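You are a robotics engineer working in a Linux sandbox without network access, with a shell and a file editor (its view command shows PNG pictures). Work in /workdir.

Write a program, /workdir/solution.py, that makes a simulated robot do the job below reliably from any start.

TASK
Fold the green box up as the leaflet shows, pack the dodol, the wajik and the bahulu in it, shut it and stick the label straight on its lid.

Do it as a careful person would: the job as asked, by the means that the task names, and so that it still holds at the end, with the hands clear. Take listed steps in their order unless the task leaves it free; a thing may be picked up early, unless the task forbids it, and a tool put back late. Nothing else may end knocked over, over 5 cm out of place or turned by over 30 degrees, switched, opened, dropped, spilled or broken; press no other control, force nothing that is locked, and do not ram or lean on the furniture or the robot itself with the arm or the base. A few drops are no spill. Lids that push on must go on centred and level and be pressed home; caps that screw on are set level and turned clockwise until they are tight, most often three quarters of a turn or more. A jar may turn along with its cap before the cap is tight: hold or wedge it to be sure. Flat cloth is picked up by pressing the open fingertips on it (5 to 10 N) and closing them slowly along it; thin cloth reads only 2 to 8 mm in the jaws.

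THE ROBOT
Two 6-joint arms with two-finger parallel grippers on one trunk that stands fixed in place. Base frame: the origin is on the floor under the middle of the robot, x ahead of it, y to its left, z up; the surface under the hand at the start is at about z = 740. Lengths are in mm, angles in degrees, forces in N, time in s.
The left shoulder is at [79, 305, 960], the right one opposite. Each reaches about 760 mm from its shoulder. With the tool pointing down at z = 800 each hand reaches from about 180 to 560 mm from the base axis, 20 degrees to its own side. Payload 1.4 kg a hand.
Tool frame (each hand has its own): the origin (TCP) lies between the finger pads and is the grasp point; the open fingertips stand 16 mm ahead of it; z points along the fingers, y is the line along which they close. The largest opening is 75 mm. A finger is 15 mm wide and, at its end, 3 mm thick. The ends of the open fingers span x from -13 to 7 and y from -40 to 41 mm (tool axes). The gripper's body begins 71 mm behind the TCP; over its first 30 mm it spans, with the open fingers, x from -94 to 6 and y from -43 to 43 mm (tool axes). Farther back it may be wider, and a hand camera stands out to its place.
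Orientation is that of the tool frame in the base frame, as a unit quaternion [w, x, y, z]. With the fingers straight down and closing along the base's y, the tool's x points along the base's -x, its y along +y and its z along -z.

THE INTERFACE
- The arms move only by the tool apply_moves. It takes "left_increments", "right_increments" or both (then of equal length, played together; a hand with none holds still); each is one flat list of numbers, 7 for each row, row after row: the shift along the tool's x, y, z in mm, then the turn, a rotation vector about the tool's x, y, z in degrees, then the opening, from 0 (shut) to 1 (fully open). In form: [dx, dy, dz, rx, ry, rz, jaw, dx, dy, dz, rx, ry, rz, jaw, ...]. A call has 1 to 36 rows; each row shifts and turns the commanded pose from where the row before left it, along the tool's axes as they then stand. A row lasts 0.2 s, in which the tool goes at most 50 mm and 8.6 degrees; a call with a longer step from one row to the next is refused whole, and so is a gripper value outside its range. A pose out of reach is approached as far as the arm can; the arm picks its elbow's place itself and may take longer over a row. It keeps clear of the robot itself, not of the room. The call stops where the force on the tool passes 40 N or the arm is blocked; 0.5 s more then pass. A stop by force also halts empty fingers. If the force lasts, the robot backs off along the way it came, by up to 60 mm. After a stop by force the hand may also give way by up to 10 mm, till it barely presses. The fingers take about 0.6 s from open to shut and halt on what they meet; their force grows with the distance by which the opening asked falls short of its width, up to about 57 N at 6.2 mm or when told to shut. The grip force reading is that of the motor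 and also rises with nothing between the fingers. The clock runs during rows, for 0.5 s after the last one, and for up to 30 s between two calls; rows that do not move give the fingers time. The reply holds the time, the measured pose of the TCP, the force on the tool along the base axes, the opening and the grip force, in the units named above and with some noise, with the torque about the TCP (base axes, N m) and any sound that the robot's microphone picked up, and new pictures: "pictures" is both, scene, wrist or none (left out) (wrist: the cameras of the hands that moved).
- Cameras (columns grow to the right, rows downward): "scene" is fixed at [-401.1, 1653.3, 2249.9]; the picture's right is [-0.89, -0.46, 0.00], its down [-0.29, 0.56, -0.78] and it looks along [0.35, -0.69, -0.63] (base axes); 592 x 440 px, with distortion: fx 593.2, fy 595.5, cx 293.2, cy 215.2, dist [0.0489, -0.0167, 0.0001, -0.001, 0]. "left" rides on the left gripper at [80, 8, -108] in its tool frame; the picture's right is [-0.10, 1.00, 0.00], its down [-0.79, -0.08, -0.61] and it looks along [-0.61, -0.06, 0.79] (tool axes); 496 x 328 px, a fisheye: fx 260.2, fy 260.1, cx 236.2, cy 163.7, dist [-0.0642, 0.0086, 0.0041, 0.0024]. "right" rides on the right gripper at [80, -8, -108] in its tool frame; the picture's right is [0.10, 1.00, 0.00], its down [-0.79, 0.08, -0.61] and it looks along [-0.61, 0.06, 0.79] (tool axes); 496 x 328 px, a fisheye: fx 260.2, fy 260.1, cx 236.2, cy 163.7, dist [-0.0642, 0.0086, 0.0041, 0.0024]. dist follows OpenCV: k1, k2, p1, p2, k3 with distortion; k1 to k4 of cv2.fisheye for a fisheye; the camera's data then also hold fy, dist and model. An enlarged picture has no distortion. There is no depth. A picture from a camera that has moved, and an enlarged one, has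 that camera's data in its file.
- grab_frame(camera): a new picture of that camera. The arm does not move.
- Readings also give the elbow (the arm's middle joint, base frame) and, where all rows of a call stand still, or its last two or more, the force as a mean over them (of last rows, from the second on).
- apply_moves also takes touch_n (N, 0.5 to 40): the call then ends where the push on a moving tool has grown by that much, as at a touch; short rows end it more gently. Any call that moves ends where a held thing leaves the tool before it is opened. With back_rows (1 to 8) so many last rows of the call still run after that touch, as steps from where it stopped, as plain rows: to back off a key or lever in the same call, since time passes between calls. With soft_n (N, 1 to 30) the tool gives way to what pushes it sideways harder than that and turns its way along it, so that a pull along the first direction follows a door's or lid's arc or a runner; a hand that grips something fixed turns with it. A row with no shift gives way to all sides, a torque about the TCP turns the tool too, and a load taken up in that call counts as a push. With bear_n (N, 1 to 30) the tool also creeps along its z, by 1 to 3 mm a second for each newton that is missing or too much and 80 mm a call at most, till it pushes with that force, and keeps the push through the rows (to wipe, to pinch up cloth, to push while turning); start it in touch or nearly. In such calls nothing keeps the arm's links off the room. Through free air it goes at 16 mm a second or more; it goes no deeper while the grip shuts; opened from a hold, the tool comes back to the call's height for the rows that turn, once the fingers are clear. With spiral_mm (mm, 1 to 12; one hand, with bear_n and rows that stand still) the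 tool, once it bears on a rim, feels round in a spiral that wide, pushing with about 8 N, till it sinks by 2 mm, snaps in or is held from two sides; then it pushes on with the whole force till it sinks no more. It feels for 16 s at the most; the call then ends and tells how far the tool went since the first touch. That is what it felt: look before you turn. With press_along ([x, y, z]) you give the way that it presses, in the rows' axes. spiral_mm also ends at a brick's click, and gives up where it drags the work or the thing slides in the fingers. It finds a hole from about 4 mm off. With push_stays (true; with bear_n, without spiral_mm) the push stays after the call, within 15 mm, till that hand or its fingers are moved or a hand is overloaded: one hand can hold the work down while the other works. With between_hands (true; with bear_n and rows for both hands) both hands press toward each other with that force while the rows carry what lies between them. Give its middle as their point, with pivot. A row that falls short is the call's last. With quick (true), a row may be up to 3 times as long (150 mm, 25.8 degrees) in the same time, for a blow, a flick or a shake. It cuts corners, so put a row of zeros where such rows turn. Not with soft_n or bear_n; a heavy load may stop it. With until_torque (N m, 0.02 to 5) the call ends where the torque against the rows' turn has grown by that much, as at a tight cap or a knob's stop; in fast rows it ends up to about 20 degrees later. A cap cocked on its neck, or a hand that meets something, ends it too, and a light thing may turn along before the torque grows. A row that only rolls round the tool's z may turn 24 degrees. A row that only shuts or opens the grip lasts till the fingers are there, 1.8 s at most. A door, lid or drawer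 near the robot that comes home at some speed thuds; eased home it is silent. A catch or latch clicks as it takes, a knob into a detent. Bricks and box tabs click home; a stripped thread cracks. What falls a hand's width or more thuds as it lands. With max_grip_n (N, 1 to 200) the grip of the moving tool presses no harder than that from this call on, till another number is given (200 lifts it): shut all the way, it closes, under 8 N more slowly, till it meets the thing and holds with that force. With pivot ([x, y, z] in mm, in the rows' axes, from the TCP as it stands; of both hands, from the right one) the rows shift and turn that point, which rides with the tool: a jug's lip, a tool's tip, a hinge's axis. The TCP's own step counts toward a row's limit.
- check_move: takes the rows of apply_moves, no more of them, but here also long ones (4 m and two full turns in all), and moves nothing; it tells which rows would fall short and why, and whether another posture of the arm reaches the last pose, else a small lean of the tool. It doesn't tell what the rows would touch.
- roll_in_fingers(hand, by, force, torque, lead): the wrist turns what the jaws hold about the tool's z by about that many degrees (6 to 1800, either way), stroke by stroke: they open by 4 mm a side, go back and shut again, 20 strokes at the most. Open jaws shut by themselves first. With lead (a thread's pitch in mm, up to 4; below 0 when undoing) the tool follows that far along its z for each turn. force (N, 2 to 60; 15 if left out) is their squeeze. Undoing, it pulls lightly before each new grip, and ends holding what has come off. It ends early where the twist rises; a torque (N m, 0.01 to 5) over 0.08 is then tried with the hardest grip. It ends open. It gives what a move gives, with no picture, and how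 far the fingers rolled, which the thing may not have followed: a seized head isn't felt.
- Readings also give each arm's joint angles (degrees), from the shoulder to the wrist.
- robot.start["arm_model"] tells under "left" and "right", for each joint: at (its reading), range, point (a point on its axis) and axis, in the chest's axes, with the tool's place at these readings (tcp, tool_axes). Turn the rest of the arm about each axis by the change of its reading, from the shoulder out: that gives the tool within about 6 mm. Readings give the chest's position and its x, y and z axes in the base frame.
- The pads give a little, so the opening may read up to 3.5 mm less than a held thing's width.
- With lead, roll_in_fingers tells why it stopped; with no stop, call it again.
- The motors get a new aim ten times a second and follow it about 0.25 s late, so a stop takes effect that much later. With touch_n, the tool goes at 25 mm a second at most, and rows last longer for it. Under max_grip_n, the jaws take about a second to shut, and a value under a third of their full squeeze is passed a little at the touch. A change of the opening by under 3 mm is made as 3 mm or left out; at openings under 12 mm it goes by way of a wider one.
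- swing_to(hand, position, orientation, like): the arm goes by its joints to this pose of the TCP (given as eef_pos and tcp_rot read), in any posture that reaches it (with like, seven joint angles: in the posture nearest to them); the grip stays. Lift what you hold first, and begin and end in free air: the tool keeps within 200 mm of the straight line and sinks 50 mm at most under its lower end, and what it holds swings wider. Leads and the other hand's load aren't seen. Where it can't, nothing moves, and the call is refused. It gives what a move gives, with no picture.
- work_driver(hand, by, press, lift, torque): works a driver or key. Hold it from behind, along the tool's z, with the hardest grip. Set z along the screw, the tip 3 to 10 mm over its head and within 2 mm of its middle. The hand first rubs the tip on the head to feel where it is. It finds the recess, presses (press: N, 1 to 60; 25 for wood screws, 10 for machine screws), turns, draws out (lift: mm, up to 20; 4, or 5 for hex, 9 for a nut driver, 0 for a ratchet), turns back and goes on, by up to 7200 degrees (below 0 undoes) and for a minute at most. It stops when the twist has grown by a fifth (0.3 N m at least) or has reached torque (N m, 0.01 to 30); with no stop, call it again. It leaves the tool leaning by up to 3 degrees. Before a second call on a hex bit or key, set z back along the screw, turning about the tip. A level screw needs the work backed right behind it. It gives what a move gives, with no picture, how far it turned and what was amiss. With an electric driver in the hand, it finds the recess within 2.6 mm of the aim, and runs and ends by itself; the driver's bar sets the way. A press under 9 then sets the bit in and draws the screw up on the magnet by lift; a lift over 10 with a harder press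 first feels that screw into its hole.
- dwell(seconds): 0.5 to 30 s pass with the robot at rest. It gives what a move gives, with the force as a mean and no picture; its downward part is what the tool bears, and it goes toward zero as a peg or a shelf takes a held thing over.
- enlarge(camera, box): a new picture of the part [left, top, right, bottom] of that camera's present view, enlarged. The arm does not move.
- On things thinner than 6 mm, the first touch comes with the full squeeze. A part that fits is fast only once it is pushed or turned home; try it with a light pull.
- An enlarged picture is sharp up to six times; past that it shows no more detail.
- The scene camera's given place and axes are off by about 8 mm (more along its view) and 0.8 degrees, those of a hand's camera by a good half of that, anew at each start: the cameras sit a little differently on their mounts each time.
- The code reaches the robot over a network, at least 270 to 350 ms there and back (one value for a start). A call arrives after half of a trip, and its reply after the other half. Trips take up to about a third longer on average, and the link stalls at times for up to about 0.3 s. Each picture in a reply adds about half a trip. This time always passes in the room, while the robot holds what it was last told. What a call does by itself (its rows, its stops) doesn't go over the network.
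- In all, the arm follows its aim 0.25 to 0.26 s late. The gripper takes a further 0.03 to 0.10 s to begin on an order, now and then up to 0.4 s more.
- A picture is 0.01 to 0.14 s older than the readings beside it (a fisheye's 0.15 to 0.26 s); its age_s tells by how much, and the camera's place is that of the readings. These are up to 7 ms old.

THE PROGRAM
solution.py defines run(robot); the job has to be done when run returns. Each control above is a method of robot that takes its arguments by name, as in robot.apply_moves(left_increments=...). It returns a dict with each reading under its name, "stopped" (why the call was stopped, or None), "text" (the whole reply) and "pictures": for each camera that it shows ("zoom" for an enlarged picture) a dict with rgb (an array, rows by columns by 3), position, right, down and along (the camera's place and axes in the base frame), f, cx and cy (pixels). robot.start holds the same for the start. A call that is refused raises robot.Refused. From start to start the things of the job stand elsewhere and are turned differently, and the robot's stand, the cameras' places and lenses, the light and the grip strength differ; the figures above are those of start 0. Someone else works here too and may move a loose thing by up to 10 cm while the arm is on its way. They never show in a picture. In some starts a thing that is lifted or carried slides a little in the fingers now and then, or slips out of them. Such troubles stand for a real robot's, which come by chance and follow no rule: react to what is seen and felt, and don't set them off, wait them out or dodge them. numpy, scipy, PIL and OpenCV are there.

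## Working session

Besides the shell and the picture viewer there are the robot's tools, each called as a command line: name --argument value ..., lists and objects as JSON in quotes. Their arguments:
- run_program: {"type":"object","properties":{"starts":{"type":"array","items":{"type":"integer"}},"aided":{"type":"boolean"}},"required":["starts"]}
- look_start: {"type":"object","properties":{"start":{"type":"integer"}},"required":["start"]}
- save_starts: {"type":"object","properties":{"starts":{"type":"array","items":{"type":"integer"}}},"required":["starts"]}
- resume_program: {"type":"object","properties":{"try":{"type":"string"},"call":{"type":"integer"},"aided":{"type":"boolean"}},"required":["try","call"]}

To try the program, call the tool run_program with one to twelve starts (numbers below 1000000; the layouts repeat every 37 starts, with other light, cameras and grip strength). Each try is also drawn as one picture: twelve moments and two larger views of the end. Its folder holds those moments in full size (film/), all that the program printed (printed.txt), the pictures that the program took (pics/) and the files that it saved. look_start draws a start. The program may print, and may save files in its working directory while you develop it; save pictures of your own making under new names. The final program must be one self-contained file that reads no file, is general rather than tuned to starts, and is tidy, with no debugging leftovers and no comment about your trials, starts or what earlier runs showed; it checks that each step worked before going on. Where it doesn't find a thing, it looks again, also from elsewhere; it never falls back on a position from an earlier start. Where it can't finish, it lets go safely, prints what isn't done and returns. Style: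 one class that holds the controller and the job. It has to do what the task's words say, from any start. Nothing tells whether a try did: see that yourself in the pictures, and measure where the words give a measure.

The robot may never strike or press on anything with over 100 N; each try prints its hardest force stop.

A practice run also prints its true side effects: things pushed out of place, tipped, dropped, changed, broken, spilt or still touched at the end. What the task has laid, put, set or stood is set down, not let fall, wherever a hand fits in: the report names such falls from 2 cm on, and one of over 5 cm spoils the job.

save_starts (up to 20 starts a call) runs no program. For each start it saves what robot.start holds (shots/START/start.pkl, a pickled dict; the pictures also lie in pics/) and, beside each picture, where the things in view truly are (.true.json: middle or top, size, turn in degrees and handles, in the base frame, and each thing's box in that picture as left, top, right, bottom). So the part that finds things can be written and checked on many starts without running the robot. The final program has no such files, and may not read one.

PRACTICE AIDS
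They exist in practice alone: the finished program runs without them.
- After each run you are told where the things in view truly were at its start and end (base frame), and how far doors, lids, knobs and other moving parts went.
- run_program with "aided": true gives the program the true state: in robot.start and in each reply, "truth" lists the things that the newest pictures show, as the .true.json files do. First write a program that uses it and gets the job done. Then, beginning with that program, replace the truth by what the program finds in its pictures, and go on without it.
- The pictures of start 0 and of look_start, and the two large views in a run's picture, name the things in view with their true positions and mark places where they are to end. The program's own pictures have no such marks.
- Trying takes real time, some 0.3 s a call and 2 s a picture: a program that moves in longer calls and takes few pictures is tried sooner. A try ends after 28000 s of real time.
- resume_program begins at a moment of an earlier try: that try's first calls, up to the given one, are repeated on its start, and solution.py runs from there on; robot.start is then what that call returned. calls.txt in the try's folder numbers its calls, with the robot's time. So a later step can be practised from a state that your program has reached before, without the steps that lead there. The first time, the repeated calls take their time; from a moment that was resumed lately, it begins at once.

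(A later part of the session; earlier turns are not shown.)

```bash
cd /workdir; ./fl.sh 045_start62 'TRAY DONE' 75 250
```

```text
TRAY DONE
   ANCHOR right False [ 0.1 -0.  -0.   0.1 -0.4  1. ] 2.199999999999818
   ANCHOR left False [-0.1  0.  -0.  -0.3  0.4  0.3] 1.1000000000001364
=== slide by front by left t=1557.5 cost -33 along [  0.   0. -10.] box [369.8  74.6  48.9] to [380.2  53.1 -31.1]
  look left [532] 174 0.60 m1 [370.4  74.7  48.8]  back=83(89)~1.0 lid=13(-0)~2.3 tuck=8(15)~1.5 lw=5(1)~1.4
[533] pinch t=1570.4 | l tip[-45.5 -53.8  33.4] err[-0.9  0.6 -1.2] F[0.5 1.2 4.4] w2.2 g51 B381,87,742,50,1 bw=89.3
[535] leave t=1578.2 | l tip[-45.9 -55.6  87.7] err[-0.9 -1.5 -0.8] F[ 0.3 -0.7 -1.3] w34.2 g0 B391,62,741,-29,0 bw=89.6 tf=15.3
  look left [537] 328 0.79 m3 [381.6  51.4 -30.4] NEW front=90(91)~0.6 back=82(90)~1.4 lid=13(-0)~2.0 tuck=8(15)~1.1 lw=5(1)~1.5
   INSPECT True {'lid': (13, 0)}
[543] near t=1593.4 | l tip[124.  169.   29.1] err[ 0.9 -1.6 -1.2] F[1.9 0.3 0.3] w67.8 g0 B391,62,741,-29,0 bw=89.6 tf=15.3
[546] down t=1597.3 | l tip[121.7 169.7   6.1] err[-1.4 -0.9 -0.2] F[ 1.4  0.5 -0.1] w67.8 g0 B391,62,741,-29,0 bw=89.6 tf=15.3
[549] jaw t=1601.1 | l tip[122.2 169.5   4.7] err[-0.9 -1.1 -1.5] F[-2.  -0.1  1.3] w49.0 g0 B391,62,741,-29,0 bw=89.6 tf=15.3
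[552] up t=1605.5 | l tip[118.9 169.1  54.3] err[-4.2 -1.6 -7. ] F[ 0.3 -0.2 -1.5] w45.8 g6 B391,62,741,-29,0 bw=89.6 tf=15.3
=== put the dodol by left t=1605.5 cost -16 along [ 0.   5.2 -8.6] box [381.6  51.4 -30.4] 
   SOUND heard thud
   TEXT heard: thud
   STOPPED stopped in row 12 (left hand): the held thing left the tool; the commanded pose is now the measured one
SNAG the arm stopped: stopped in row 12 (left hand): the held thing left the tool; the commanded pose is now the measured one
  look left [557] 265 0.67 m1 [382.3  53.9 -30.6] NEW back=81(90)~1.1 lid=13(-0)~1.9 tuck=8(15)~2.0 lw=5(1)~1.3
   INSPECT True {'lid': (13, 0)}
  look left [559] 273 0.58 m14 [381.4  51.5 -30.8]  back=80(90)~1.0 lid=12(-0)~1.7 tuck=8(15)~2.5 lw=5(1)~1.2
  look left [563] 343 0.71 m4 [382.2  52.  -30.7]  back=80(90)~1.4 lid=12(-0)~2.5 tuck=8(15)~2.5 lw=5(1)~1.5
[572] near t=1675.7 | l tip[274.4 283.9  10.8] err[2.9 1.4 2.8] F[0.3 1.1 0.6] w0.0 g35 B391,62,741,-29,0 bw=89.6
[575] push t=1680.7 | l tip[202.  303.9  11.1] err[4.6 0.5 3.1] F[ 2.   1.1 -0.6] w0.0 g36 B391,62,741,-29,0 bw=89.6 tf=15.3
[576] leave t=1682.5 | l tip[196.8 302.7  53.5] err[-0.6 -0.6 -4.5] F[-0.  -0.9 -0.4] w0.0 g36 B391,62,741,-29,0 bw=89.6 tf=15.3
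[582] near t=1697.5 | l tip[164.  322.   35.1] err[1.5 2.9 0.5] F[ 1.6  0.4 -0.1] w74.9 g0 B391,62,741,-29,0 bw=89.6 tf=15.3
[585] down t=1701.4 | l tip[161.7 319.   10.3] err[-0.8 -0.1 -0.3] F[-1.1 -1.6  2.6] w74.9 g0 B391,62,741,-29,0 bw=89.6 tf=15.3
[586] jaw t=1704.5 | l tip[163.7 319.9  10.4] err[ 1.2  0.9 -0.2] F[-0.2  0.3  1.2] w47.4 g2 B391,62,741,-29,0 bw=89.6 tf=15.3
[589] up t=1708.9 | l tip[160.6 318.3  57.2] err[-2.  -0.8 -8.4] F[ 3.8  1.1 -1.7] w46.4 g7 B391,62,741,-29,0 bw=89.6 tf=15.3
=== put the dodol by left t=1708.9 cost -65 along [ 2.   6.4 -7.4] box [382.2  52.  -30.7] 
  look left [592] NONE
[594] near t=1715.8 | l tip[-195.7  405.3   25. ] err[-2.7 -3.9 -6.2] F[ 0.3 -1.   0.3] w46.4 g7 B391,62,741,-29,0 bw=89.6 tf=15.3
[597] down t=1719.8 | l tip[-191.3  411.1    6.3] err[ 1.7 -0.1 -0.9] F[-1.3 -1.1  1.9] w45.8 g5 B391,62,741,-29,0 bw=89.6 tf=15.3
[599] jaw t=1722.5 | l tip[-190.4  413.     6.3] err[ 2.6  1.8 -1. ] F[-0.5 -1.6 -0.1] w50.6 g0 B391,62,741,-29,0 bw=89.6 tf=15.3
[600] up t=1724.8 | l tip[-192.3  374.8   98.8] err[ 0.8 -0.3 -0.4] F[1.3 1.8 0.3] w50.6 g0 B391,62,741,-29,0 bw=89.6 tf=15.3
[610] near t=1740.1 | l tip[-195.2  395.3   27.6] err[-0.5 -0.8 -1.9] F[ 0.  -0.2  0.8] w67.8 g0 B391,62,741,-29,0 bw=89.6 tf=15.3
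[613] down t=1744.2 | l tip[-196.4  396.1    3.6] err[-1.7 -0.  -2. ] F[0.3 0.1 0. ] w67.8 g0 B391,62,741,-29,0 bw=89.6 tf=15.3
[616] jaw t=1748.0 | l tip[-195.3  393.5    4.2] err[-0.5 -2.7 -1.4] F[ 0.7  1.6 -1.3] w51.8 g0 B391,62,741,-29,0 bw=89.6 tf=15.3
[619] up t=1752.2 | l tip[-195.9  394.3   56.6] err[-1.2 -1.9 -3.9] F[ 1.5  0.9 -0.8] w45.4 g6 B391,62,741,-29,0 bw=89.6 tf=15.3
=== put the dodol by left t=1752.2 cost -20 along [ 0.   4.1 -9.1] box [382.2  52.  -30.7] 
   SOUND heard thud, thud
   TEXT heard: thud, thud
   STOPPED stopped in row 36 (left hand): the held thing left the tool; the commanded pose is now the measured one
SNAG the arm stopped: stopped in row 36 (left hand): the held thing left the tool; the commanded pose is now the measured one
  look left [623] 324 0.76 m1 [383.   52.9 -30.7] NEW back=80(90)~1.4 lid=13(-0)~1.9 tuck=11(15)~1.4 lw=5(1)~1.5
   INSPECT True {'lid': (13, 0)}
  look left [625] 247 0.59 m0 [382.5  51.7 -30.5]  back=81(90)~1.2 lid=14(-0)~1.7 tuck=11(15)~1.8 lw=5(1)~0.9
[633] near t=1795.2 | r tip[ 155.8 -254.5   31.1] err[ 1.5  2.1 -0.1] F[ 0.1 -0.   2.1] w67.5 g0 B391,62,741,-29,0 tf=15.3
[636] down t=1799.0 | r tip[ 153.9 -255.8    4.2] err[-0.3  0.8 -3. ] F[-0.4 -0.3  0.6] w67.5 g0 B391,62,741,-29,0 tf=15.3
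[639] jaw t=1802.7 | r tip[ 158.3 -251.6   10.5] err[4.  5.  3.3] F[-0.4 -1.4  0.2] w52.5 g0 B391,62,741,-29,0 tf=15.3
[642] up t=1807.2 | r tip[ 155.3 -256.3   61.8] err[ 1.1  0.3 -0.4] F[-0.1  0.4 -1.8] w45.4 g6 B391,62,741,-29,0 tf=15.3
=== put the dodol by right t=1807.2 cost -16 along [ 0.   6.7 -7.4] box [382.5  51.7 -30.5] 
  look right [646] 262 0.64 m7 [380.9  51.3 -30.6]  back=81(90)~0.9 lid=13(-0)~1.7 tuck=11(15)~2.0 lw=5(1)~1.2
[648] near t=1825.2 | r tip[-34.9  15.9  29.7] err[ 0.2 -2.7 -4.8] F[-0.8  0.8  0.1] w45.4 g6 B391,62,741,-29,0 bw=89.6
[651] down t=1829.3 | r tip[-33.5  24.1  13.3] err[1.4 3.6 2.8] F[ 0.  -3.   1.4] w45.4 g6 B393,64,741,-29,0 bw=89.6
[653] jaw t=1832.0 | r tip[-34.2  25.5  13.3] err[0.8 4.9 2.8] F[-0.3 -1.7  1.2] w50.6 g0 B393,64,741,-29,0 bw=89.6
[654] up t=1834.3 | r tip[-34.6 -13.9 102.9] err[0.8 1.2 0.2] F[-0.8  1.4 -1.4] w50.6 g0 B393,64,741,-29,0 bw=89.6 tf=15.2
  look left [657] 199 0.71 m1 [384.3  53.3 -31. ] NEW back=81(90)~1.0 lid=14(-0)~1.9 tuck=11(15)~2.1 lw=5(1)~1.1
   thing label far 999 at [ 419.4 -500.9] -87 off [6.2 1.3] 0.6
   thing feeder far 999 at [ 459.4 -498.8] -87 off [ 5.8 -1.8] 0.6
   thing bahulu far 308 at [398.1 259.4] 134 off [1.1 0. ] 1.5
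   thing wajik far 198 at [544.1 267.1] 4 off [-2.2  2.3] 0.3
   thing dodol far 0 at [359.6  74.6] 149 off [ 0.  -2.9] 0.9
  look left [659] 188 0.77 m2 [384.7  54.6 -31. ]  back=81(90)~1.4 lid=14(-0)~2.5 tuck=11(15)~2.1 lw=5(1)~1.4
[665] near t=1859.0 | l tip[ 25.1 266.5  27.2] err[-1.7 -0.1 -3. ] F[0.6 0.9 0.5] w67.8 g0 B393,64,741,-29,0 bw=89.6 tf=15.2
[668] down t=1862.9 | l tip[ 23.3 265.6   2.9] err[-3.5 -1.  -3.4] F[-1.3 -0.8  2.5] w67.8 g0 B393,64,741,-29,0 bw=89.6
[671] jaw t=1866.4 | l tip[ 26.8 266.5   6.3] err[-0.  -0.   0.1] F[ 3.   3.2 -1.2] w55.0 g0 B393,64,741,-29,0 bw=89.6 tf=15.2
[674] up t=1870.9 | l tip[ 23.7 264.5  56.2] err[-3.1 -2.1 -5.1] F[ 0.4  0.5 -1.7] w45.4 g7 B393,64,741,-29,0 bw=89.6 tf=15.2
=== put the wajik by left t=1870.9 cost -18 along [ 0.   5.2 -8.6] box [384.7  54.6 -31. ] 
  look left [678] 272 0.83 m3 [384.6  54.  -30.9]  back=82(90)~0.9 lid=13(-0)~1.5 tuck=10(15)~1.9 lw=5(1)~1.2
[680] near t=1892.9 | l tip[31.7 -4.9 27.6] err[-2.5 -1.4 -5.2] F[ 0.7  0.5 -0.2] w45.4 g6 B393,64,741,-29,0 bw=89.6
[683] down t=1896.9 | l tip[33.6 -2.5  9.2] err[-0.6 -1.   0.4] F[ 1.1 -0.7  2.7] w45.4 g6 B393,64,741,-29,0 bw=89.6
[685] jaw t=1899.3 | l tip[31.4 -1.8  6. ] err[-2.8 -0.3 -2.7] F[-1.2 -0.8  1.4] w50.6 g0 B393,64,741,-29,0 bw=89.6
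[686] up t=1901.6 | l tip[ 33.4 -37.5 101.4] err[-1.1  0.   0.6] F[-2.3  0.7 -1.1] w50.6 g0 B393,64,741,-29,0 bw=89.6 tf=15.2
  look left [688] 165 0.68 m0 [384.6  57.6 -31.2] NEW back=82(90)~1.3 lid=13(-0)~2.3 tuck=10(15)~2.1 lw=5(1)~1.4
```

```bash
cd /workdir; sed -n 215,457p src/20_vision.py
```

```text
        plain = new.seen[name].sum() > max(9, 0.6 * len(new.seen[name])) or new.stray < fit.stray * 0.7 - 8
        return new if plain and new.score > fit.score + 8 else fit

    # ---------------------------------------------------------------- learning the arms

    def fit_mount(self, view):
        """Finds how the camera sits on the open hand, from the fingers' outline."""
        h = view.hand
        a = self.arms[h]
        points, ways = (np.vstack(v) * (1, SIDE[h], 1) for v in zip(*(dotted(np.array(line, float), 2.5)
                                                                     for line in GRIPPER_OUTLINE)))
        image = view.rgb[..., 1]
        dark = np.median(image[-38:-13, 170:330])
        x, prior = np.zeros(6), ARM_SPREAD[12:18] ** -2.0

        def pixels(x, ahead=0.0):
            return project(view.camera, carry(inv(a.mount @ motion(x)), points + ways * ahead))

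        for reach in (24, 18, 12, 8, 4, 2, 2):
            here = pixels(x)
            across = unit(pixels(x, 0.2) - here)[:, ::-1] * (SIDE[h], -SIDE[h])
            offsets = np.arange(-reach - 4, reach + 4.1, 0.5)
            line = sample(image, here[:, None] + across[:, None] * offsets[:, None])
            off, strength = peak((line[:, 8:-4] - line[:, 4:-8]) * (line[:, :-12] < dark * 1.6)
                                 * (line[:, 12:] > 1.35 * line[:, :-12]), offsets[6:-6], reach)
            jacobian = np.stack([dot(pixels(x + d * 0.01) - here, across) * 100 for d in np.eye(6)], -1)
            change = np.zeros(6)
            for scale in (reach, reach / 2, reach / 4, reach / 4):
                weight = (strength > 12) / (1 + ((off - jacobian @ change) / scale) ** 2) ** 2 / max(1, reach / 2) ** 2
                normal = jacobian.T @ (jacobian * weight[:, None]) + np.diag(prior)
                change = np.linalg.solve(normal, jacobian.T @ (weight * off) - prior * x)
            x = x + change
        if (weight > 0.5).mean() < 0.55:
            return False
        a.mean[12:18] = a.learnt[12:18] = x
        a.weight[12:18, 12:18] = np.linalg.inv(np.linalg.inv(normal) + np.diag([0.05] * 3 + [0.3] * 3) ** 2)
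        return True

    def look_errors(self, looks):
        """How far the model is off at some looks of one hand, its slopes, and the unknowns that these belong to."""
        h, size = looks[0].hand, len(ARM_MEAN)
        many = SimpleNamespace(hand=h, **{k: np.array([getattr(look, k) for look in looks])
                                          for k in ("q", "eye", "place")})
        places = np.array(self.box_places)[many.place]

        def error(d):
            return six(inv(planar(*(places + d[size:]).T) @ many.eye) @ self.eye(many, self.arms[h].learnt + d[:size]))

        off = error(np.zeros(size + 3))
        slopes = np.stack([(error(d * 0.01) - off) * 100 for d in np.eye(size + 3)], -1)
        return off, slopes, [np.r_[np.arange(size) + HANDS.index(h) * size, 2 * size + 3 * k + np.arange(3)]
                             for k in many.place]

    def remember(self, view, fit):
        """Keeps what a fit tells about the camera's pose over the box, and learns from it."""
        soften = np.linalg.inv(np.eye(6) + fit.normal * LOOK_NOISE ** 2)
        look = SimpleNamespace(hand=view.hand, q=view.q, eye=fit.eye, place=len(self.box_places) - 1,
                               normal=soften @ fit.normal, pull=soften @ fit.pull)
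        if self.looks and not self.touched:
            off, slope, index = (v[0] for v in self.look_errors([look]))
            noise = np.linalg.inv(look.normal + 1e-4 * np.eye(6))
            off = off - noise @ look.pull
            self.touched = off @ np.linalg.solve(slope @ self.doubt[np.ix_(index, index)] @ slope.T + noise, off) > 60
        if self.touched:
            place = self.eye(view) @ inv(fit.eye)
            self.box_places.append(np.r_[place[:2, 3], heading(place)])
            look.place, self.touched = look.place + 1, False
        self.looks.append(look)
        self.adjust()

    def adjust(self, rounds=2):
        """Finds the arms' errors and the box's places that agree best with all the looks."""
        size = len(ARM_MEAN)
        for _ in range(rounds):
            normal = np.diag(np.r_[np.zeros(2 * size), np.full(3 * len(self.box_places), 1e-3)])
            pull = np.zeros(len(normal))
            for i, (h, a) in enumerate(self.arms.items()):
                own = np.arange(size) + i * size
                normal[np.ix_(own, own)] += a.weight
                pull[own] -= a.weight @ (a.learnt - a.mean)
                looks = [look for look in self.looks if look.hand == h]
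                for look, off, slope, index in zip(looks, *self.look_errors(looks)) if looks else ():
                    force = look.pull - look.normal @ off
                    look.misfit = force @ np.linalg.solve(look.normal + 1e-3 * np.eye(6), force)
                    trust = 1 / (1 + look.misfit / 40) if len(looks) > 4 else 1
                    normal[np.ix_(index, index)] += trust * slope.T @ look.normal @ slope
                    pull[index] += trust * slope.T @ force
            change = np.linalg.solve(normal, pull)
            for i, a in enumerate(self.arms.values()):
                a.learnt = a.learnt + change[i * size:(i + 1) * size]
            self.box_places = list(self.box_places + change[2 * size:].reshape(-1, 3))
        self.doubt = np.linalg.inv(normal)
        for a in self.arms.values():
            a.goal = self.true_pose(a, a.q, a.learnt)

    def look(self, h, view=None, guesses=({},)):
        """Looks at the box and updates its place and its creases. Returns the fit if the box was seen."""
        view, fits = view or self.shoot(h), []
        known = sum(look.hand == h for look in self.looks) > 4
        fine, wide = (6, 4, 3, 2, 2), (20, 16, 12, 8, 5, 3, 2, 2)

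        def starts():
            if known:
                yield self.box, guesses, (3, 1, 0.5, 2), fine if len(guesses) == 1 else wide[2:]
            if self.box_places:
                yield self.box, guesses, (15, 4, 0.7, 3) if known else (20, 5, 4, 20), wide
            for guess in guesses[:2]:
                for place in [] if any(fit.share > 0.6 for fit in fits) else self.spot_box(view, guess):
                    yield place, [guess], (20, 6, 0.7, 3) if known else (25, 6, 4, 20), wide

        for place, shapes, spread, reaches in starts():
            fits += [self.fit_box(view, inv(place) @ self.eye(view), guess, spread, reaches) for guess in shapes]
            if self.box_places and any(fit.share > 0.7 and fit.stray < 25 for fit in fits):
                break
        fit = max(fits, key=lambda fit: fit.score, default=None)
        if fit and known and 0.45 < fit.share < 0.87 and self.angles["back"] > 40:
            fits = [self.fit_box(view, shift(aside) @ fit.eye, shape, (3, 1, 0.5, 2), fine[1:])
                    for aside in (8 * X, -8 * X, 6 * Y, -6 * Y) for shape in [fit.angles, fit.guess][:1 + (fit.angles["lid"] > 12)]]
            fit = max(fit, *fits, key=lambda fit: fit.score)
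        for name, doubt in self.unsure.items() if fit and known else ():
            hits, share = (fit.carried[name], 0.7) if fit.stray > 20 else (fit.seen[name], 0.5 * (doubt > 2))
            if "top" not in name and hits.sum() < share * len(hits) - 2:
                fit = self.scan(view, fit, name)
        if fit is None or fit.hits < 50 or fit.share < 0.45:
            return None
        for name, doubt in fit.doubt.items():
            self.angles[name], self.unsure[name] = fit.angles[name], min(self.unsure[name], max(1.5 * doubt, 1.0))
        self.remember(view, fit)
        return fit

    def vantages(self, h, target, far=(190, 290), count=500, tilt=32, high=0.27):
        """Free poses in which a hand's camera looks down on a point, and how far the arm has to go for each."""
        a = self.arms[h]
        turns = (spin(self.random.uniform(-tilt, tilt, (count, 3)) * (1, 1, 0), 1.0)
                 @ spin(Z, self.random.uniform(-180, 180, count)) @ spin(Y, 180))
        goals = placed(turns, target, carry(a.mount, unit((0, -high, 1)) * self.random.uniform(*far, (count, 1))))
        q, spare = self.motor_angles(h, goals)
        goals, q = goals[spare > 5], q[spare > 5]
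        body = self.body(h, q, OPEN)
        good = np.minimum(self.room(body), self.gap(body[:, 1], self.box_slabs())) > 14
        good &= goals[:, 2, 3] > TABLE + 45
        return goals[good], norm((q[good] - a.q) * (2, 2, 1.5, 1, 1, 0.7))

    def in_sight(self, h, goal, points, poses):
        """Which points (box frame) the camera of an open hand would see from a pose."""
        eye = inv(self.box) @ goal @ self.arms[h].mount
        local = carry(inv(eye), points)
        seen = (abs(project(self.robot.start["pictures"][h], local) - (248, 150)) < (230, 140)).all(1) & (local[:, 2] > 0)
        hand = self.hand_balls(h, inv(self.box) @ goal, OPEN), self.radii[:len(self.hand)]
        seen[seen] = ~self.hidden(eye[:3, 3], points[seen], poses, hand)
        return seen

    def insight(self, h, goal, names):
        """How well a hand's camera would see, from a pose, the worst of some creases and the box as a whole."""
        eye = inv(self.box) @ goal @ self.arms[h].mount
        points, outward, up, usable, poses = self.edge_points(eye[:3, 3], {})
        usable[usable] = self.in_sight(h, goal, points[usable], poses)
        ways = points - eye[:3, 3]
        across = unit(np.cross(np.cross(up, outward), ways)) / norm(ways)[:, None]
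        seen = [usable.sum() / 130]
        for name in names:
            k, panel = list(self.panels).index(name), self.panels[name]
            moves = np.cross(poses[k, :3, :3] @ panel.axis, points - carry(poses[k], panel.hinge))
            seen.append(norm(dot(moves, across) * usable * self.moved_by[self.edges.panel, k]) / 0.6)
        return min(*seen, 1.2)

    def inspect(self, h, after, disturbed=(), mishaps=()):
        """Finds out how the creases stand that a step should have brought to these angles."""
        after = {name: angle for name, angle in after.items() if name in self.unsure}
        before = {name: self.angles[name] for name in after}
        guesses = [{name: before[name] + (after[name] - before[name]) * t for name in after} for t in (1, 0, 0.55, 1.25)]
        guesses[2:] = mishaps or guesses[2:]
        self.angles.update(after)
        self.unsure.update({name: max(self.unsure[name], 2.5) for name in self.unsure if abs(self.angles[name]) > 8})
        names = [name for name in after if "top" not in name]
        doubts = {**dict.fromkeys(disturbed, 7.0), **dict.fromkeys(after, 3.0), **dict.fromkeys(names, 12.0)}
        self.unsure.update({name: doubt for name, doubt in doubts.items() if name in self.unsure})
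        middle = np.mean([carry(self.folded()[name], [*self.panels[name].outline.mean(0), 0]) for name in ["floor", *names]], 0)
        for attempt in range(9):
            hand = h if attempt % 3 < 2 else OTHER[h]
            if attempt or self.insight(hand, self.arms[hand].goal, names) < 0.7:
                goals, far = self.vantages(hand, carry(self.box, middle), (190, 290) if attempt < 2 else (250, 380))
                near = np.argsort(far + (far < 35 * bool(attempt)) * 500)[:30]
                if not len(near):
                    continue
                best = max(near, key=lambda k: self.insight(hand, goals[k], names) - far[k] / 400 + self.random.uniform(0, 0.1))
                with suppress(Snag):
                    self.reach(hand, goals[best], OPEN)
            fit = self.look(hand, guesses=guesses if after else ({},))
            if fit and fit.stray < 25 + 10 * attempt and all(
                    fit.doubt[name] < 4 + 5 * ("inner" in name) and fit.seen[name].sum() >= 0.4 * len(fit.seen[name]) for name in names):
                return True
            self.unsure.update(dict.fromkeys(names, 12.0))
        return False

    def calibrate(self, h, count):
        """Looks at the flat blank from postures that differ widely. Returns the views."""
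        a, n, views = self.arms[h], 3000, []
        tips = np.c_[self.random.uniform(220, 470, n), self.box[1, 3] + self.random.uniform(-240, 240, n),
                     TABLE + self.random.uniform(95, 190, n)]
        goals = pose(spin(np.c_[self.random.uniform(-42, 42, (n, 2)), np.zeros(n)], 1.0)
                     @ spin(Z, self.random.uniform(-180, 180, n)) @ spin(Y, 180.0), tips)
        q, spare = self.motor_angles(h, goals)
        goals, q = goals[spare > 8], q[spare > 8]
        local = carry(inv(goals @ a.mount) @ self.box, self.edges.points[::6])
        pixels = project(self.robot.start["pictures"][h], local)
        good = (((pixels > 10) & (pixels < (485, 230))).all(-1) & (local[..., 2] > 0)).mean(-1) > 0.55
        body = self.body(h, q[good], OPEN)
        good[good] = np.minimum(self.room(body), self.apart(body, self.stance(OTHER[h]))) > 25
        goals, q = goals[good], q[good] * (2, 2, 1.5, 1, 1, 0.5)
        chosen = [norm(q - q.mean(0)).argmax()]
        while len(chosen) < min(count, len(q)):
            chosen.append(norm(q[:, None] - q[chosen]).min(1).argmax())
        while chosen:
            nearest = min(chosen, key=lambda k: norm(q[k] - a.q * (2, 2, 1.5, 1, 1, 0.5)))
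            chosen.remove(nearest)
            with suppress(Snag):
                self.travel(h, goals[nearest], OPEN)
                views.append(self.shoot(h))
                self.look(h, views[-1])
        return views

    def spot_box(self, view, angles):
        """Poses at which the box, as it is folded, covers the green of a view."""
        evidence = np.where(view.card, 1.0, -1.0) * view.free
        grid = np.stack(choices(np.arange(-225, 230, 25.0), np.arange(-105, 280, 25.0), [HALF_CARD]), -1)
        points = np.vstack([carry(fold, grid[(grid[:, :2] @ panel.normals.T < panel.limits).all(1)])
                            for panel, fold in zip(self.panels.values(), self.folded(angles).values())])
        known = len(self.looks) > 8
        middle, spread = (self.box_places[-1], np.array([130, 130, 35])) if known else ((380, 0, 0), np.array([250, 330, 180]))
        places = middle + spread * self.random.uniform(-1, 1, (3000 if known else 9000, 3))
        for size in (24, 16, 10, 6, 4):
            local = carry(inv(self.eye(view)) @ planar(*places.T), points)
            pixels = project(view.camera, local).astype(np.float32)
            scores = (cv2.remap(evidence, pixels[..., 0], pixels[..., 1], cv2.INTER_NEAREST) * (local[..., 2] > 0)).sum(1)
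            best = []
            while len(best) < 4 and scores.max() > 15:
                best.append(places[scores.argmax()])
                scores[norm(wrap((places - best[-1]) * (0.25, 0.25, 1))) < 18] = 0
            if not best:
                return []
            places = np.vstack([best, np.repeat(best, 250, 0) + self.random.normal(0, size, (250 * len(best), 3)) * (1, 1, 0.4)])
        return [planar(*place) for place in best]
```

```bash
cd /workdir; sed -n '/def roll(self/,$p' src/40_fold.py
```

```text
    def roll(self, job):
        h, palm = job.hand, job.step.palm
        self.begin(job)
        self.hold(job)
        self.clicks = 0
        for phase in ("over", "down", "squeeze"):
            self.play(job, phase, max_grip_n=200)
        for _ in range(6):
            if self.width(h) > 9.5:
                wider = max(self.width(h) + 7, 18)
                self.play(job, [palm(0, wider, 3, rows=3), palm(0, wider, 11, rows=3), palm(0, 0, 8, rows=6)])
        if 7 < self.width(h) < 14:
            self.press_tabs(job)
        if self.clicks:
            self.angles.update(job.step.home, front=88, back=88)
            self.unsure = {name: doubt for name, doubt in self.unsure.items() if name not in job.step.home}
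            job.step.after = job.step.mishaps = {}
        self.play(job, "leave")
        self.end(job)

    def press_tabs(self, job):
        """Presses the wall's top down till the tabs stand on the floor and its crease has set. The fingers then close just
        so far that the tabs are over their slots, since a squeeze would bind them, and the palm presses till they click."""
        h, palm, share = job.hand, job.step.palm, 1.0

        def press(jaw, *waits):
            nonlocal share
            for seconds in waits:
                with suppress(Snag):
                    seconds or self.clicks or self.play(job, [palm(0, jaw, SHOVE * share, lag=SHOVE_LAG * share)], quick=True)
                for _ in range(3 * bool(seconds and not self.clicks)):
                    with suppress(Snag):
                        self.play(job, [palm(0, jaw, RIDGE_PRESS * share, lag=LONGEST_LAG * share, rows=4)])
                        self.wait(seconds)
                        break
                    share = max(share - 0.08, 0.76)

        for attempt in range(9):
            jaw, light = SNUG + (0, -0.3, 0.3)[attempt % 3], (13, 9, 16)[attempt % 3]
            self.play(job, [palm(0, LOOSE, 6, rows=5)])
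            press(LOOSE, *((10, 0, 6, 0, 6) if attempt % 4 == 0 else (3,)))
            self.clicks or self.play(job, [palm(0, LOOSE, light, rows=4), palm(0, jaw, light, rows=10)])
            if self.reply[h + "_gripper_force"] < 12 and self.width(h) < SNUG + 0.8:
                press(jaw, 6, 0, 5, 0, 3)
            if self.clicks or (attempt > 3 and self.width(h) > LOOSE + 2):
                return

    def flap_steps(self, name, enough, peak=0, seconds=0):
        """The steps, each with its rank, that bring a flap nearer to standing."""
        angle = self.flap_angle(name)
        if angle > enough:
            return []
        if angle < 13:
            return [(rank, self.lever_step, name, top) for rank, top in ((2, 48), (4, 38), (12, 28))]
        if angle < 38:
            return [(rank, self.fold_step, name, top, seconds * (top == peak), start)
                    for rank, start, top in ((0, 56, peak), (0.5, 56, 95), (2, 66, peak), (2.5, 66, 100), (9, 84, 95))]
        return [(0, self.fold_step, name, peak, seconds, start) for start in (90, 72)] + [(1, self.push_step, name, peak, seconds)]

    def side_steps(self, side):
        """The steps, each with its rank, that bring a side wall on once its ears are in."""
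        if self.angles[side + " outer"] > 40:
            return [(0, self.roll_step, side, LONGEST_LAG + 8), (10, self.roll_step, side)] * int(self.flap_angle(side + " inner") < 170)
        return self.flap_steps(side + " inner", 35, 112) or [(0, self.raise_step, side, slope) for slope in (120, 100)]

    def folding_steps(self):
        """The steps that can come next, each with its rank. There are none once the tray stands."""
        a, steps = self.angles, []
        flat = [side for side in HANDS if a[side + " outer"] < 20]
        if a["back"] < 13:
            steps = [step for name in ("left inner", "right inner", "tuck") for step in self.flap_steps(name, 13)]
            steps += self.flap_steps("front", 78, 142, WALL_TIME)
        if len(flat) == 2:
            if not steps and a["back"] < 32:
                steps = [(0, self.lift_step, 56, 120, 116), (1, self.lift_step, 56, 113, 104), (3, self.lift_step, 64, 113, 104)]
            if not steps and a["back"] < 74 and max(a[ear] for ear in self.ears("back")) < 25:
                steps = [(0, self.back_step, 104), (3, self.back_step, 117)]
            if not steps and max(a[ear] for ear in self.ears("front")) < 25:
                steps = self.flap_steps("front", 76, 142, WALL_TIME)
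        ears = [[f"{side} {end} ear" for end in ("back", "front") if a[f"{side} {end} ear"] < 57] for side in flat]
        steps = steps or [(rank, self.push_step, names[0], peak, 10) for names in ears if names for rank, peak in ((0, 126), (1, 112))]
        begun = [side for side in HANDS if 35 < self.flap_angle(side + " inner") < 170 and side not in flat]
        if not steps and begun and a["back"] < 72 and a["lid"] < 8 and self.failures.get("push lid", 0) < 2:
            steps = [(0, self.push_step, "lid", 30, 6)] + [(10, *step[1:]) for step in self.side_steps(begun[0])]
        steps = steps or [step for side in begun or HANDS for step in self.side_steps(side)]
        return [(rank, make(*args)) for rank, make, *args in steps]

    def advance(self, steps, move=False):
        """Does the best of some steps that can be done. Where there is no good one, or if told to, it moves the box.

        Tells whether a step ran to its end.
        """
        ranked = sorted(((rank + 3 * self.failures.get(step.title, 0), step) for rank, step in steps), key=lambda s: s[0])

        def first(steps):
            return next(filter(None, (self.arrange(step, self.box) for step in steps if not move)), None)

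        safe = self.box_room(self.box[None])[0, -2:].min() > -20
        job = (safe and first(step for rank, step in ranked if rank < 10) or self.shift_for([step for rank, step in steps if rank < 10])
               or first(step for rank, step in ranked))
        if not job:
            self.slack, self.margins = min(self.slack + 4, 32), {title: margin // 2 for title, margin in self.margins.items()}
            raise Snag("no step can be done with the box where it is")
        before, ended = dict(self.angles), not hasattr(job, "way")
        try:
            job.step.run(job)
        except Snag as snag:
            self.recover(snag)
            ended = False
            if re.search("out of reach|no free way", str(snag)):
                self.margins[job.step.title] = self.margins.get(job.step.title, 0) + 6
        self.inspect(job.hand, job.step.after, job.step.disturbs, job.step.mishaps)
        if hasattr(job, "way"):
            self.failures = {}
        elif all(abs(self.angles[name] - before[name]) < 3 for name in job.step.after):
            self.failures[job.step.title] = self.failures.get(job.step.title, 0) + 1
        if not hasattr(job, "way"):
            self.slack = 0
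        return ended

    def fold_tray(self):
        steps = self.folding_steps()
        if steps:
            self.advance(steps)
        return not steps
```

```bash
cd /workdir; sed -n '/def pinch_ways/,/def handles/p;/def linked/,/def lift_step/p;/def moment/,/def lever/p;/def steadied/,/def back_step/p' src/40_fold.py
```

```text
    def moment(self, name, angle, rest=None):
        """The moment (N mm) that holds a crease at an angle."""
        return (LID_CREASE if name == "lid" else CREASE) * self.panels[name].length * (angle - self.set_by(self.angles[name] if rest is None else rest, angle))

    def flap_angle(self, name):
        return self.angles[name] + (self.angles[name.replace("inner", "top")] if "inner" in name else 0)

    @staticmethod
    def flap_at(name, angle):
        """The crease angles that turn a flap. An inner wall turns about two creases."""
        top = angle ** 3 / 180 ** 2 / 2
        return {name: angle - top, name.replace("inner", "top"): top} if "inner" in name else {name: angle}

    def ears(self, name):
        return [child for child, panel in self.panels.items() if panel.parent == name and "ear" in child]

    def kin(self, name):
        """The panels that fingers may touch when they take a flap."""
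        return [name, self.panels[name].parent, *(ear for ear in self.ears(name) if self.angles[ear] < 20)]

    def lever_step(self, name, top):
    def pinch_ways(self, name, spots, leans, angle=90.0, depth=30.0, held=False):
        """Waypoints that close a hand on a raised flap and stand it at an angle; the grip on it; the costs."""
        panel, rest = self.panels[name], self.flap_angle(name)
        length = FLAPS[name][0]
        spot, flip, lean = choices(spots, (1, -1), leans)
        x = panel.axis * flip[:, None]
        turns = aimed(-panel.way * cos(lean[:, None]) + x * sin(lean[:, None]), x)
        outward = -np.sign(turns[:, 2, 1])
        frame = self.folded(self.flap_at(name, angle))[name]

        def at_edge(a, deep, jaw, clear=0, **more):
            edge = carry(self.folded(self.flap_at(name, a))[name], panel.hinge + panel.way * length + panel.axis * spot[:, None])
            at = np.c_[-6.3 * np.sign(lean), outward * (jaw / 2 - clear), 0 * lean]
            goal = placed(frame[:3, :3] @ turns, edge - frame[:3, :3] @ panel.way * deep, at)
            low = 2 - goal[:, 2, 3] + abs(goal[:, 2, 1]) * jaw / 2 + abs(goal[:, 2, 0]) * 6.3
            return to(goal @ shift(np.outer(np.maximum(low, 0) / goal[:, 2, 2].clip(max=-0.3), Z)), jaw=jaw,
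                      angles=self.flap_at(name, a), **more)

        if 0 < rest < angle - 22:
            depth = min(depth, length * sin(rest))
            stages = np.linspace(rest, angle, 2 + int((angle - rest) / 11))
            spans = depth / np.tan(np.radians(stages + 90 - angle))
            wide = min(spans[0] + 28, OPEN)
            ways = [at_edge(rest, deep, wide, 12) for deep in (-22, depth)]
            ways += [at_edge(a, depth, np.clip(span + 4, 14, wide - 8), -1.5, force=-PINCH_PRESS * Z, rows=2) for a, span in zip(stages, spans)]
        else:
            slant = depth * np.tan(np.radians(np.clip(rest - angle, -45, 55)))
            ways = [at_edge(rest, deep, 36 + abs(slant), 18 + max(slant, 0)) for deep in (-22, depth)]
        ways += [to(rows=2), at_edge(angle, depth, 0, rows=3), to(force=-PINCH_PRESS * Z * (not held), rows=2)]
        return ways, inv(frame) @ ways[-2]["goal"], abs(lean) / 5 + abs(angle - 90) / 8

    def pinch(self, job):
        h, thick = job.hand, 5 + 8 * ("outer" in job.step.title)
        self.play(job, "pinch", max_grip_n=200)
        for _ in range(2):
            if self.width(h) > thick:
                self.await_jaws(h)
            if self.width(h) > thick:
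                self.move({h: to(jaw=self.width(h) + 8, rows=3)})
                self.settle(h, times=1)
                self.move({h: to(jaw=0, rows=5)})
        if not 0.8 < self.width(h) < thick + 3:
            raise Snag("the flap is not in the fingers")
        planned = self.arms[job.hand].goal
        off = self.where(job.hand)[:3, 3] - planned[:3, 3]
        job.place, job.slip = shift(off * (1, 1, 0)) @ job.place, shift(planned[2, :3] * off[2])

    def letting_go(self, name, grip, angles):
        frame = self.folded(angles)[name]
        along = frame[:3, :3] @ self.panels[name].way
        return [to(frame @ grip, jaw=0, angles=angles, force=0 * Z), to(jaw=34, rows=2), to(shift(along * 55) @ frame @ grip)]

    def fold_step(self, name, peak, seconds, angle):
        """A hand pinches a raised flap and bends it over, against the table."""
        ways, grip, costs = self.pinch_ways(name, FLAPS[name][1], (0, 15, -15, 30, -30, 42, -42), angle)
        rest = self.set_by(self.flap_angle(name), peak - 15 * ("inner" in name), seconds)

        def at(a):
            angles = self.flap_at(name, a)
            frame = self.folded(angles)[name]
            moment = self.moment(name, angles[name]) * (a > rest)
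            hinge = carry(inv(grip), self.panels[name].hinge + self.panels[name].axis * (grip[:, :3, 3] @ self.panels[name].axis)[:, None, None])
            lever = (inv(frame @ grip)[:, :3, :3] @ self.panels[name].way) * -moment / PINCH_PRESS
            return to(frame @ grip, jaw=0, angles=angles, force=-PINCH_PRESS * Z, at=hinge[:, 0] + lever)

        loose = max(min(angle, rest + 35), rest)
        step = self.step(
            f"fold {name} from {angle} to {peak}", self.fold, costs, self.kin(name), above=ways[:1], pinch=ways[1:],
            over=[at(a) for a in np.linspace(angle, peak, 2 + int((peak - angle) / 14))[1:]],
            back=[at(a) for a in np.linspace(peak, loose, 2 + int((peak - loose) / 20))[1:]],
            leave=self.letting_go(name, grip, self.flap_at(name, loose)))
        step.seconds, step.after = seconds, self.flap_at(name, rest)
        step.disturbs = self.ears(name)
        return step

    def fold(self, job):
        self.begin(job)
        self.pinch(job)
        self.play(job, "over")
        if job.step.seconds:
            self.settle(job.hand, times=1, within=4)
            self.wait(job.step.seconds)
        self.play(job, "back")
        self.play(job, "leave")

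    def handles(self):
    def steadied(self, step, side):
        """Has the other hand hold the box by the far side wall during a step, if that wall stands."""
        if self.flap_angle(OTHER[side] + " inner") > 165:
            step.holders, step.hold = self.wall_handle(OTHER[side], PINCH_HOLD), PINCH_HOLD
        return step

    def side_wall(self, side):
        return [name for name in self.panels if side in name and "wing" not in name]

    def against(self, name, angles, turns, points):
        """Poses in which shut fingers lie against the outer face of a panel, and how far they had to give way."""
        panel, frame = self.panels[name], self.folded(angles)[name]
        goals = pose(turns, carry(frame, points))
        balls, radii = carry(inv(frame) @ goals, self.fingers[:, :3]), self.fingers[:, 3]
        inside = (balls[..., :2] @ panel.normals.T < panel.limits + radii[:, None]).all(-1)
        depth = np.where(inside, balls[..., 2] + radii, 0).max(-1)
        goals = shift(-frame[:3, 2] * depth[:, None]) @ goals
        goals[:, 2, 3] = np.maximum(goals[:, 2, 3], 8)
        return goals, depth

    def push_step(self, name, peak, seconds):
        """Shut fingers push a standing flap over, while the other hand holds the box."""
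        panel, rest = self.panels[name], self.angles[name]
        if "ear" in name:
            radius, spots = 40, (82 * np.sign(panel.outline[0, 1]) * panel.axis[1],)
        else:
            radius, spots = FLAPS[name][0] - 16, FLAPS[name][1]
        turns, tilts = uprights((14, 28, 40, 50))
        k, spot, follow = choices(range(len(turns)), spots, (0, 0.4, 0.8) if "ear" in name else (0,))
        axis = self.folded()[name][:3, :3] @ panel.axis
        points = (panel.hinge + panel.way * radius + panel.axis * spot[:, None]) * (1, 1, 0)
        after = self.set_by(rest, peak, seconds)
        depths = []

        def at(a, clear=0, up=0, share=None):
            along = (panel.parent == "back" and share is None and not clear) * (90 - self.angles["back"] if name == "lid" else 6 * cos(a))
            angles = {name: a, "back": self.angles["back"] + along}
            goals, depth = self.against(name, angles, spin(axis, follow * (a - peak)) @ turns[k], points)
            normal = self.folded(angles)[name][:3, 2]
            depths.append(depth)
            force = self.moment(name, a) if share is None else self.moment(name, peak) * share
            return to(shift(-unit(normal * (1, 1, 0.01)) * clear) @ goals @ shift(0, 0, -up), jaw=0, angles=angles, force=normal * force / radius)

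        start, angles = [at(rest, 18, 55), at(rest, 14)], np.linspace(rest, peak, 10)
        over = [at(a) for a in angles]
        step = self.step(
            "push " + name, self.push, tilts[k] / 5 + np.max(depths, 0) / 3, (name,), True, above=start[:1],
            over=start[1:] + over,
            leave=[at(after + (peak - after) * t, share=t) for t in (0.66, 0.33, 0)] + [at(after - 4, 8, share=0), at(after - 4, 8, 65, 0)])
        step.holds, step.after = dict(over=seconds), {name: after}
        step.disturbs = [panel.parent, name.split()[0] + " wing"] if "ear" in name else ()
        return step

    def back_step(self, meet):
    def linked(self, name, grip, angles, rests, press=0.0):
        """A waypoint for a hand that holds a panel and bends the parallel creases that lead to it."""
        frames, axis = self.folded(angles), self.panels[name].axis
        rests.update({k: self.set_by(rest, angles[k]) for k, rest in rests.items()})
        hinges = np.array([carry(frames[k], self.panels[k].hinge) for k in rests])
        moments = np.array([self.moment(k, angles[k], rest) for k, rest in rests.items()])
        levers, goal = np.cross(axis, hinges[-1] - hinges), frames[name] @ grip
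        force = np.linalg.solve(levers.T @ levers + 150 * np.eye(3), levers.T @ (moments - moments[-1]) - 150 * press * Z)
        point = hinges[-1] + np.cross(force, axis) * moments[-1] / max(force @ force, 4) + axis * (goal[:, :3, 3] @ axis)[:, None]
        return to(goal, jaw=0, angles=angles, force=force, at=carry(inv(goal), point[:, None])[:, 0])

    def lift_step(self, slope, peak, last):
```

```bash
cd /workdir; for s in 57 63 38 47 48 62 41 53 54 55; do echo "#### $s"; ./fl.sh 045_start$s '=== fold the tuck' 7 200 | grep -v "^ *INSP" | sed -E 's/ (lw|rw|lo|ro|li|ri|lt|rt)=[^ ]+//g; s/ w[0-9.]+ g[0-9]+//'; done
```

```text
#### 57
=== fold the tuck by right t=1474.7 cost -2 along [-9.   0.8 -4.3] box [470.  147.  -98.3] 
  look right [553] NONE
[554] pinch t=1483.0 | r tip[-33.   26.1 199.8] err[-0.2 -1.5 -4.8] F[-2.5  0.3  5. ] B475,142,741,-99,0 bw=89.8 l=12.8 tf=-2.2
[555] over t=1487.3 | r tip[-31.1  -3.8 130.4] err[  1.9   1.2 -23.6] F[ 1.  -1.1  1.3] B526,129,744,-99,1 bw=91.2 l=45.6 tf=58.5
[558] back t=1515.4 | r tip[-26.6  -4.  152. ] err[  6.4   2.7 -19.4] F[-1.8  0.5  0.9] B519,123,742,-101,1 bw=91.2 l=41.7 tf=32.9
[559] leave t=1518.1 | r tip[-32.8 -59.8 178. ] err[ 0.2  0.9 -4.1] F[-1.1  0.8 -0.6] B516,126,741,-100,0 l=21.8 tf=36.1
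  look right [560] NONE
#### 63
=== fold the tuck by left t=1753.3 cost -6 along [ 8.3  0.9 -5.5] box [503.9 -74.8 -47.6] 
  look left [693] NONE
[694] pinch t=1770.3 | l tip[ 35.3  31.9 201.3] err[ 1.7 -1.2 -3.7] F[-1.   0.1  3.3] B523,-60,742,-47,0 bw=90.3 l=18.7 tf=-10.5
[695] over t=1774.5 | l tip[ 33.8  -0.  147. ] err[-1.5  1.4 -8.6] F[-1.8 -0.5  2.1] B534,-52,741,-47,0 l=29.2 tf=76.5
[698] back t=1802.5 | l tip[ 33.4   0.3 167.1] err[-1.8  2.8 -6.4] F[-0.1 -1.1  1.8] B533,-51,741,-46,0 l=27.8 tf=47.6
[699] leave t=1804.9 | l tip[ 36.7 -55.2 184.1] err[ 1.5  1.  -1.8] F[-0.4 -0.   0. ] B533,-51,741,-46,0 l=14.2 tf=45.8
  look left [700] 140 0.84 m1 [529.6 -54.8 -46.7] NEW tuck=45(46)~1.1
#### 38
=== fold the tuck by right t=2182.0 cost 7 along [-8.3  1.7 -5.3] box [ 414.   119.2 -122.8] 
  look right [807] NONE
[808] pinch t=2192.8 | r tip[-53.8  26.6 202.5] err[ 1.7 -1.5 -0.9] F[ 1.8 -0.4  5.2] B420,114,741,-124,0 bw=89.7 l=11.1 tf=7.2
[809] over t=2196.9 | r tip[-51.4  -3.9 150.1] err[ 2.5 -0.3 -4.8] F[ 1.  -1.4  4.2] B432,102,741,-124,0 l=23.7 tf=83.4
[812] back t=2224.9 | r tip[-51.5  -3.3 169.6] err[ 2.3  1.4 -4.6] F[-0.6 -0.5  3. ] B434,101,741,-124,0 l=22.7 tf=53.5
[813] leave t=2227.4 | r tip[-53.3 -58.4 183.7] err[ 0.5 -0.1 -2.8] F[ 0.2 -0.1 -0.5] B434,101,741,-124,0 l=11.9 tf=49.5
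  look right [814] 99 0.88 m1 [ 428.9  106.7 -123.9] NEW tuck=51(50)~1.1
#### 47
=== fold the tuck by right t=1810.3 cost -2 along [-9.   0.3 -4.4] box [431.9 120.6 -84.8] 
  look right [668] NONE
[669] pinch t=1818.8 | r tip[-34.   49.8 206.8] err[-1.3 -2.4 -0.2] F[-0.7  2.2  6. ] B440,113,741,-86,0 bw=90.1 l=-0.7 tf=3.4
[670] over t=1823.2 | r tip[-34.8   5.2 162.8] err[-0.8 -2.2 -0.5] F[ 2.1 -2.5  6.1] B440,114,741,-86,0 bw=90.1 l=6.7 tf=92.3
[672] back t=1850.3 | r tip[-34.   10.7 183.8] err[0.1 0.9 0.7] F[ 1.2 -0.1  2.6] B440,114,741,-86,0 bw=90.4 l=4.7 tf=63.1
[673] leave t=1853.0 | r tip[-34.3 -42.2 202. ] err[-0.2 -1.1 -1.8] F[ 0.1  1.2 -1.2] B440,114,741,-86,0 l=1.6 tf=54.6
  look right [674] 106 0.76 m0 [432.1 118.6 -85. ] NEW tuck=55(55)~1.2
#### 48
=== fold the tuck by right t=1747.3 cost 7 along [-7.4 -0.2 -6.7] box [358.5  72.7 -86.7] 
  look right [668] NONE
[669] pinch t=1760.7 | r tip[-32.9  78.2 200. ] err[ 1.3 -0.2 -3.6] F[-1.3  3.2  3.8] B364,72,741,-87,0 bw=89.6 l=-11.5 tf=10.0
[670] over t=1764.8 | r tip[-32.3  36.3 170.1] err[ 0.6 -0.7 -0. ] F[-0.6 -0.1  5.5] B363,71,741,-86,0 bw=90.0 l=-7.7 tf=94.9
[672] back t=1791.7 | r tip[-32.6  43.9 187.1] err[0.4 1.2 0.2] F[ 1.5 -0.3  4.1] B362,72,741,-87,0 bw=90.0 l=-9.5 tf=65.5
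[673] leave t=1794.3 | r tip[-33.   -1.9 216.9] err[-0.1  0.9 -0.8] F[-0.5  0.3  0. ] B362,72,741,-87,0 bw=90.0 l=-9.6 tf=56.0
  look right [674] 188 0.84 m2 [357.1  72.7 -87. ] NEW tuck=57(56)~1.1
#### 62
=== fold the tuck by left t=2239.6 cost -11 along [ 6.2  2.4 -7.5] box [446.9   7.3 -54.3] 
  look left [829] 112 0.84 m0 [447.    7.2 -54.3]  tuck=19(12)~5.0
[830] pinch t=2250.1 | l tip[ 59.   47.  201.3] err[ 2.  -0.4 -2.5] F[-0.8 -1.6  4.9] B457,21,741,-53,0 bw=89.6 tf=17.3
[831] over t=2254.3 | l tip[ 58.4  17.1 165. ] err[-0.6 -0.1  0.9] F[-1.6 -0.9  3.8] B458,19,741,-52,0 bw=89.6 l=3.8 tf=94.0
[833] back t=2281.3 | l tip[ 59.3  20.8 183.2] err[0.3 1.6 1.4] F[-0.6  0.4  3.2] B458,20,741,-52,0 bw=89.8 l=2.8 tf=64.7
[834] leave t=2283.8 | l tip[ 58.9 -30.2 200.3] err[-0.2  1.1 -3.2] F[-0.1  0.2 -1. ] B458,20,741,-52,0 l=1.5 tf=55.6
  look left [835] 149 0.76 m0 [447.1   6.1 -53.8] NEW tuck=56(56)~1.3
#### 41
=== fold the tuck by left t=1645.4 cost 11 along [ 8.3  0.1 -5.6] box [ 402.4 -137.5  -64.4] 
  look left [637] NONE
[638] pinch t=1657.2 | l tip[ 34.   53.8 204.2] err[ 0.4 -0.3 -2.4] F[-1.9  0.5  5.6] B402,-134,741,-63,0 bw=89.8 l=-1.0 tf=2.7
[639] over t=1661.6 | l tip[ 34.   10.7 158.4] err[ 0.  -2.9 -1.2] F[ 0.3 -2.1  5. ] B404,-134,741,-64,0 bw=90.1 l=7.3 tf=98.3
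[641] back t=1688.5 | l tip[ 34.2  13.2 179.9] err[ 0.3 -0.9  0.1] F[0.3 0.6 2.5] B403,-134,741,-64,0 bw=90.5 l=4.9 tf=67.0
[642] leave t=1690.9 | l tip[ 33.9 -36.8 192.8] err[-0.1  1.4 -4.3] F[-1.  -0.5 -2. ] B403,-134,741,-64,0 l=1.5 tf=58.7
  look left [643] 160 0.82 m1 [ 406.7 -138.7  -65. ] NEW tuck=58(59)~1.0
#### 53
=== fold the tuck by right t=1660.4 cost -12 along [-6.2  0.9 -7.8] box [ 457.8  -19.3 -131.8] 
  look right [632] 102 0.94 m2 [ 458.2  -19.5 -131.8]  
[633] pinch t=1671.8 | r tip[-60.2  54.6 197.6] err[ 0.8 -0.7 -5.3] F[ 2.2 -1.5  5.4] B452,-17,742,-131,0 bw=89.6 l=-0.8 tf=8.0
[634] over t=1676.2 | r tip[-58.8  18.1 166.2] err[ 0.7 -2.8  3.5] F[ 2.6 -1.3  5.3] B449,-16,741,-130,0 bw=89.6 l=3.4 tf=94.4
[637] back t=1704.3 | r tip[-58.5  22.9 181.7] err[ 1.1 -0.1  2.7] F[ 1.4 -0.6  4.2] B448,-15,741,-131,0 bw=89.6 l=1.6 tf=66.0
[638] leave t=1706.8 | r tip[-58.4 -27.3 195.9] err[ 0.9 -0.1 -5.4] F[-1.4 -0.3 -0.6] B448,-15,741,-131,0 l=1.6 tf=56.0
  look right [639] 168 0.75 m1 [ 456.7  -17.4 -129.8] NEW tuck=56(56)~1.0
#### 54
=== fold the tuck by right t=1597.9 cost -3 along [-9.  -0.  -4.4] box [414.7 142.5 -97.3] 
  look right [631] NONE
[632] pinch t=1614.8 | r tip[-33.2  55.2 208.5] err[-0.4 -2.3  1.5] F[ 1.4 -0.1  6.8] B424,140,742,-98,0 bw=89.7 l=-1.2 tf=0.8
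[633] over t=1619.0 | r tip[-32.6   8.  164.5] err[ 0.6 -0.4  0.1] F[ 4.  -1.6  6.5] B425,140,741,-98,0 bw=89.8 l=5.0 tf=92.5
[635] back t=1645.8 | r tip[-32.7  12.6 186.3] err[0.4 1.2 1.3] F[ 2.5 -1.5  4.5] B425,140,741,-98,0 bw=90.1 l=3.3 tf=63.3
[636] leave t=1648.5 | r tip[-32.  -39.4 204.7] err[ 1.1 -0.5 -2.6] F[-1.4  0.6 -0.9] B425,140,741,-98,0 l=1.5 tf=54.7
  look right [637] 111 0.85 m0 [415.9 141.8 -97.4] NEW tuck=55(55)~1.3
#### 55
=== fold the tuck by right t=1626.5 cost -4 along [-6.2 -0.2 -7.9] box [ 400.6   48.2 -129.3] 
  look right [639] 89 0.89 m2 [ 400.7   47.7 -129.3]  
[640] pinch t=1643.1 | r tip[-56.5  63.  202. ] err[ 0.2  3.4 -2.3] F[-4.3  1.6  3.6] B414,37,743,-130,1 bw=90.7 l=5.8 tf=-7.7
[641] over t=1647.3 | r tip[-53.3  22.9 163.9] err[3.2 1.6 0.2] F[ 1.6 -0.6  4.9] B413,37,741,-130,0 l=11.0 tf=85.3
[643] back t=1674.2 | r tip[-54.2  26.3 181.2] err[ 2.3  2.6 -0.3] F[0.7 0.6 2.7] B414,38,741,-130,0 l=10.1 tf=56.0
[644] leave t=1676.6 | r tip[-54.6 -26.4 203.8] err[2.  0.4 0.6] F[2.3 2.2 0.7] B413,38,741,-130,0 l=1.3 tf=50.0
  look right [645] 197 0.90 m1 [ 414.8   32.7 -130.7] NEW tuck=51(50)~0.9
```

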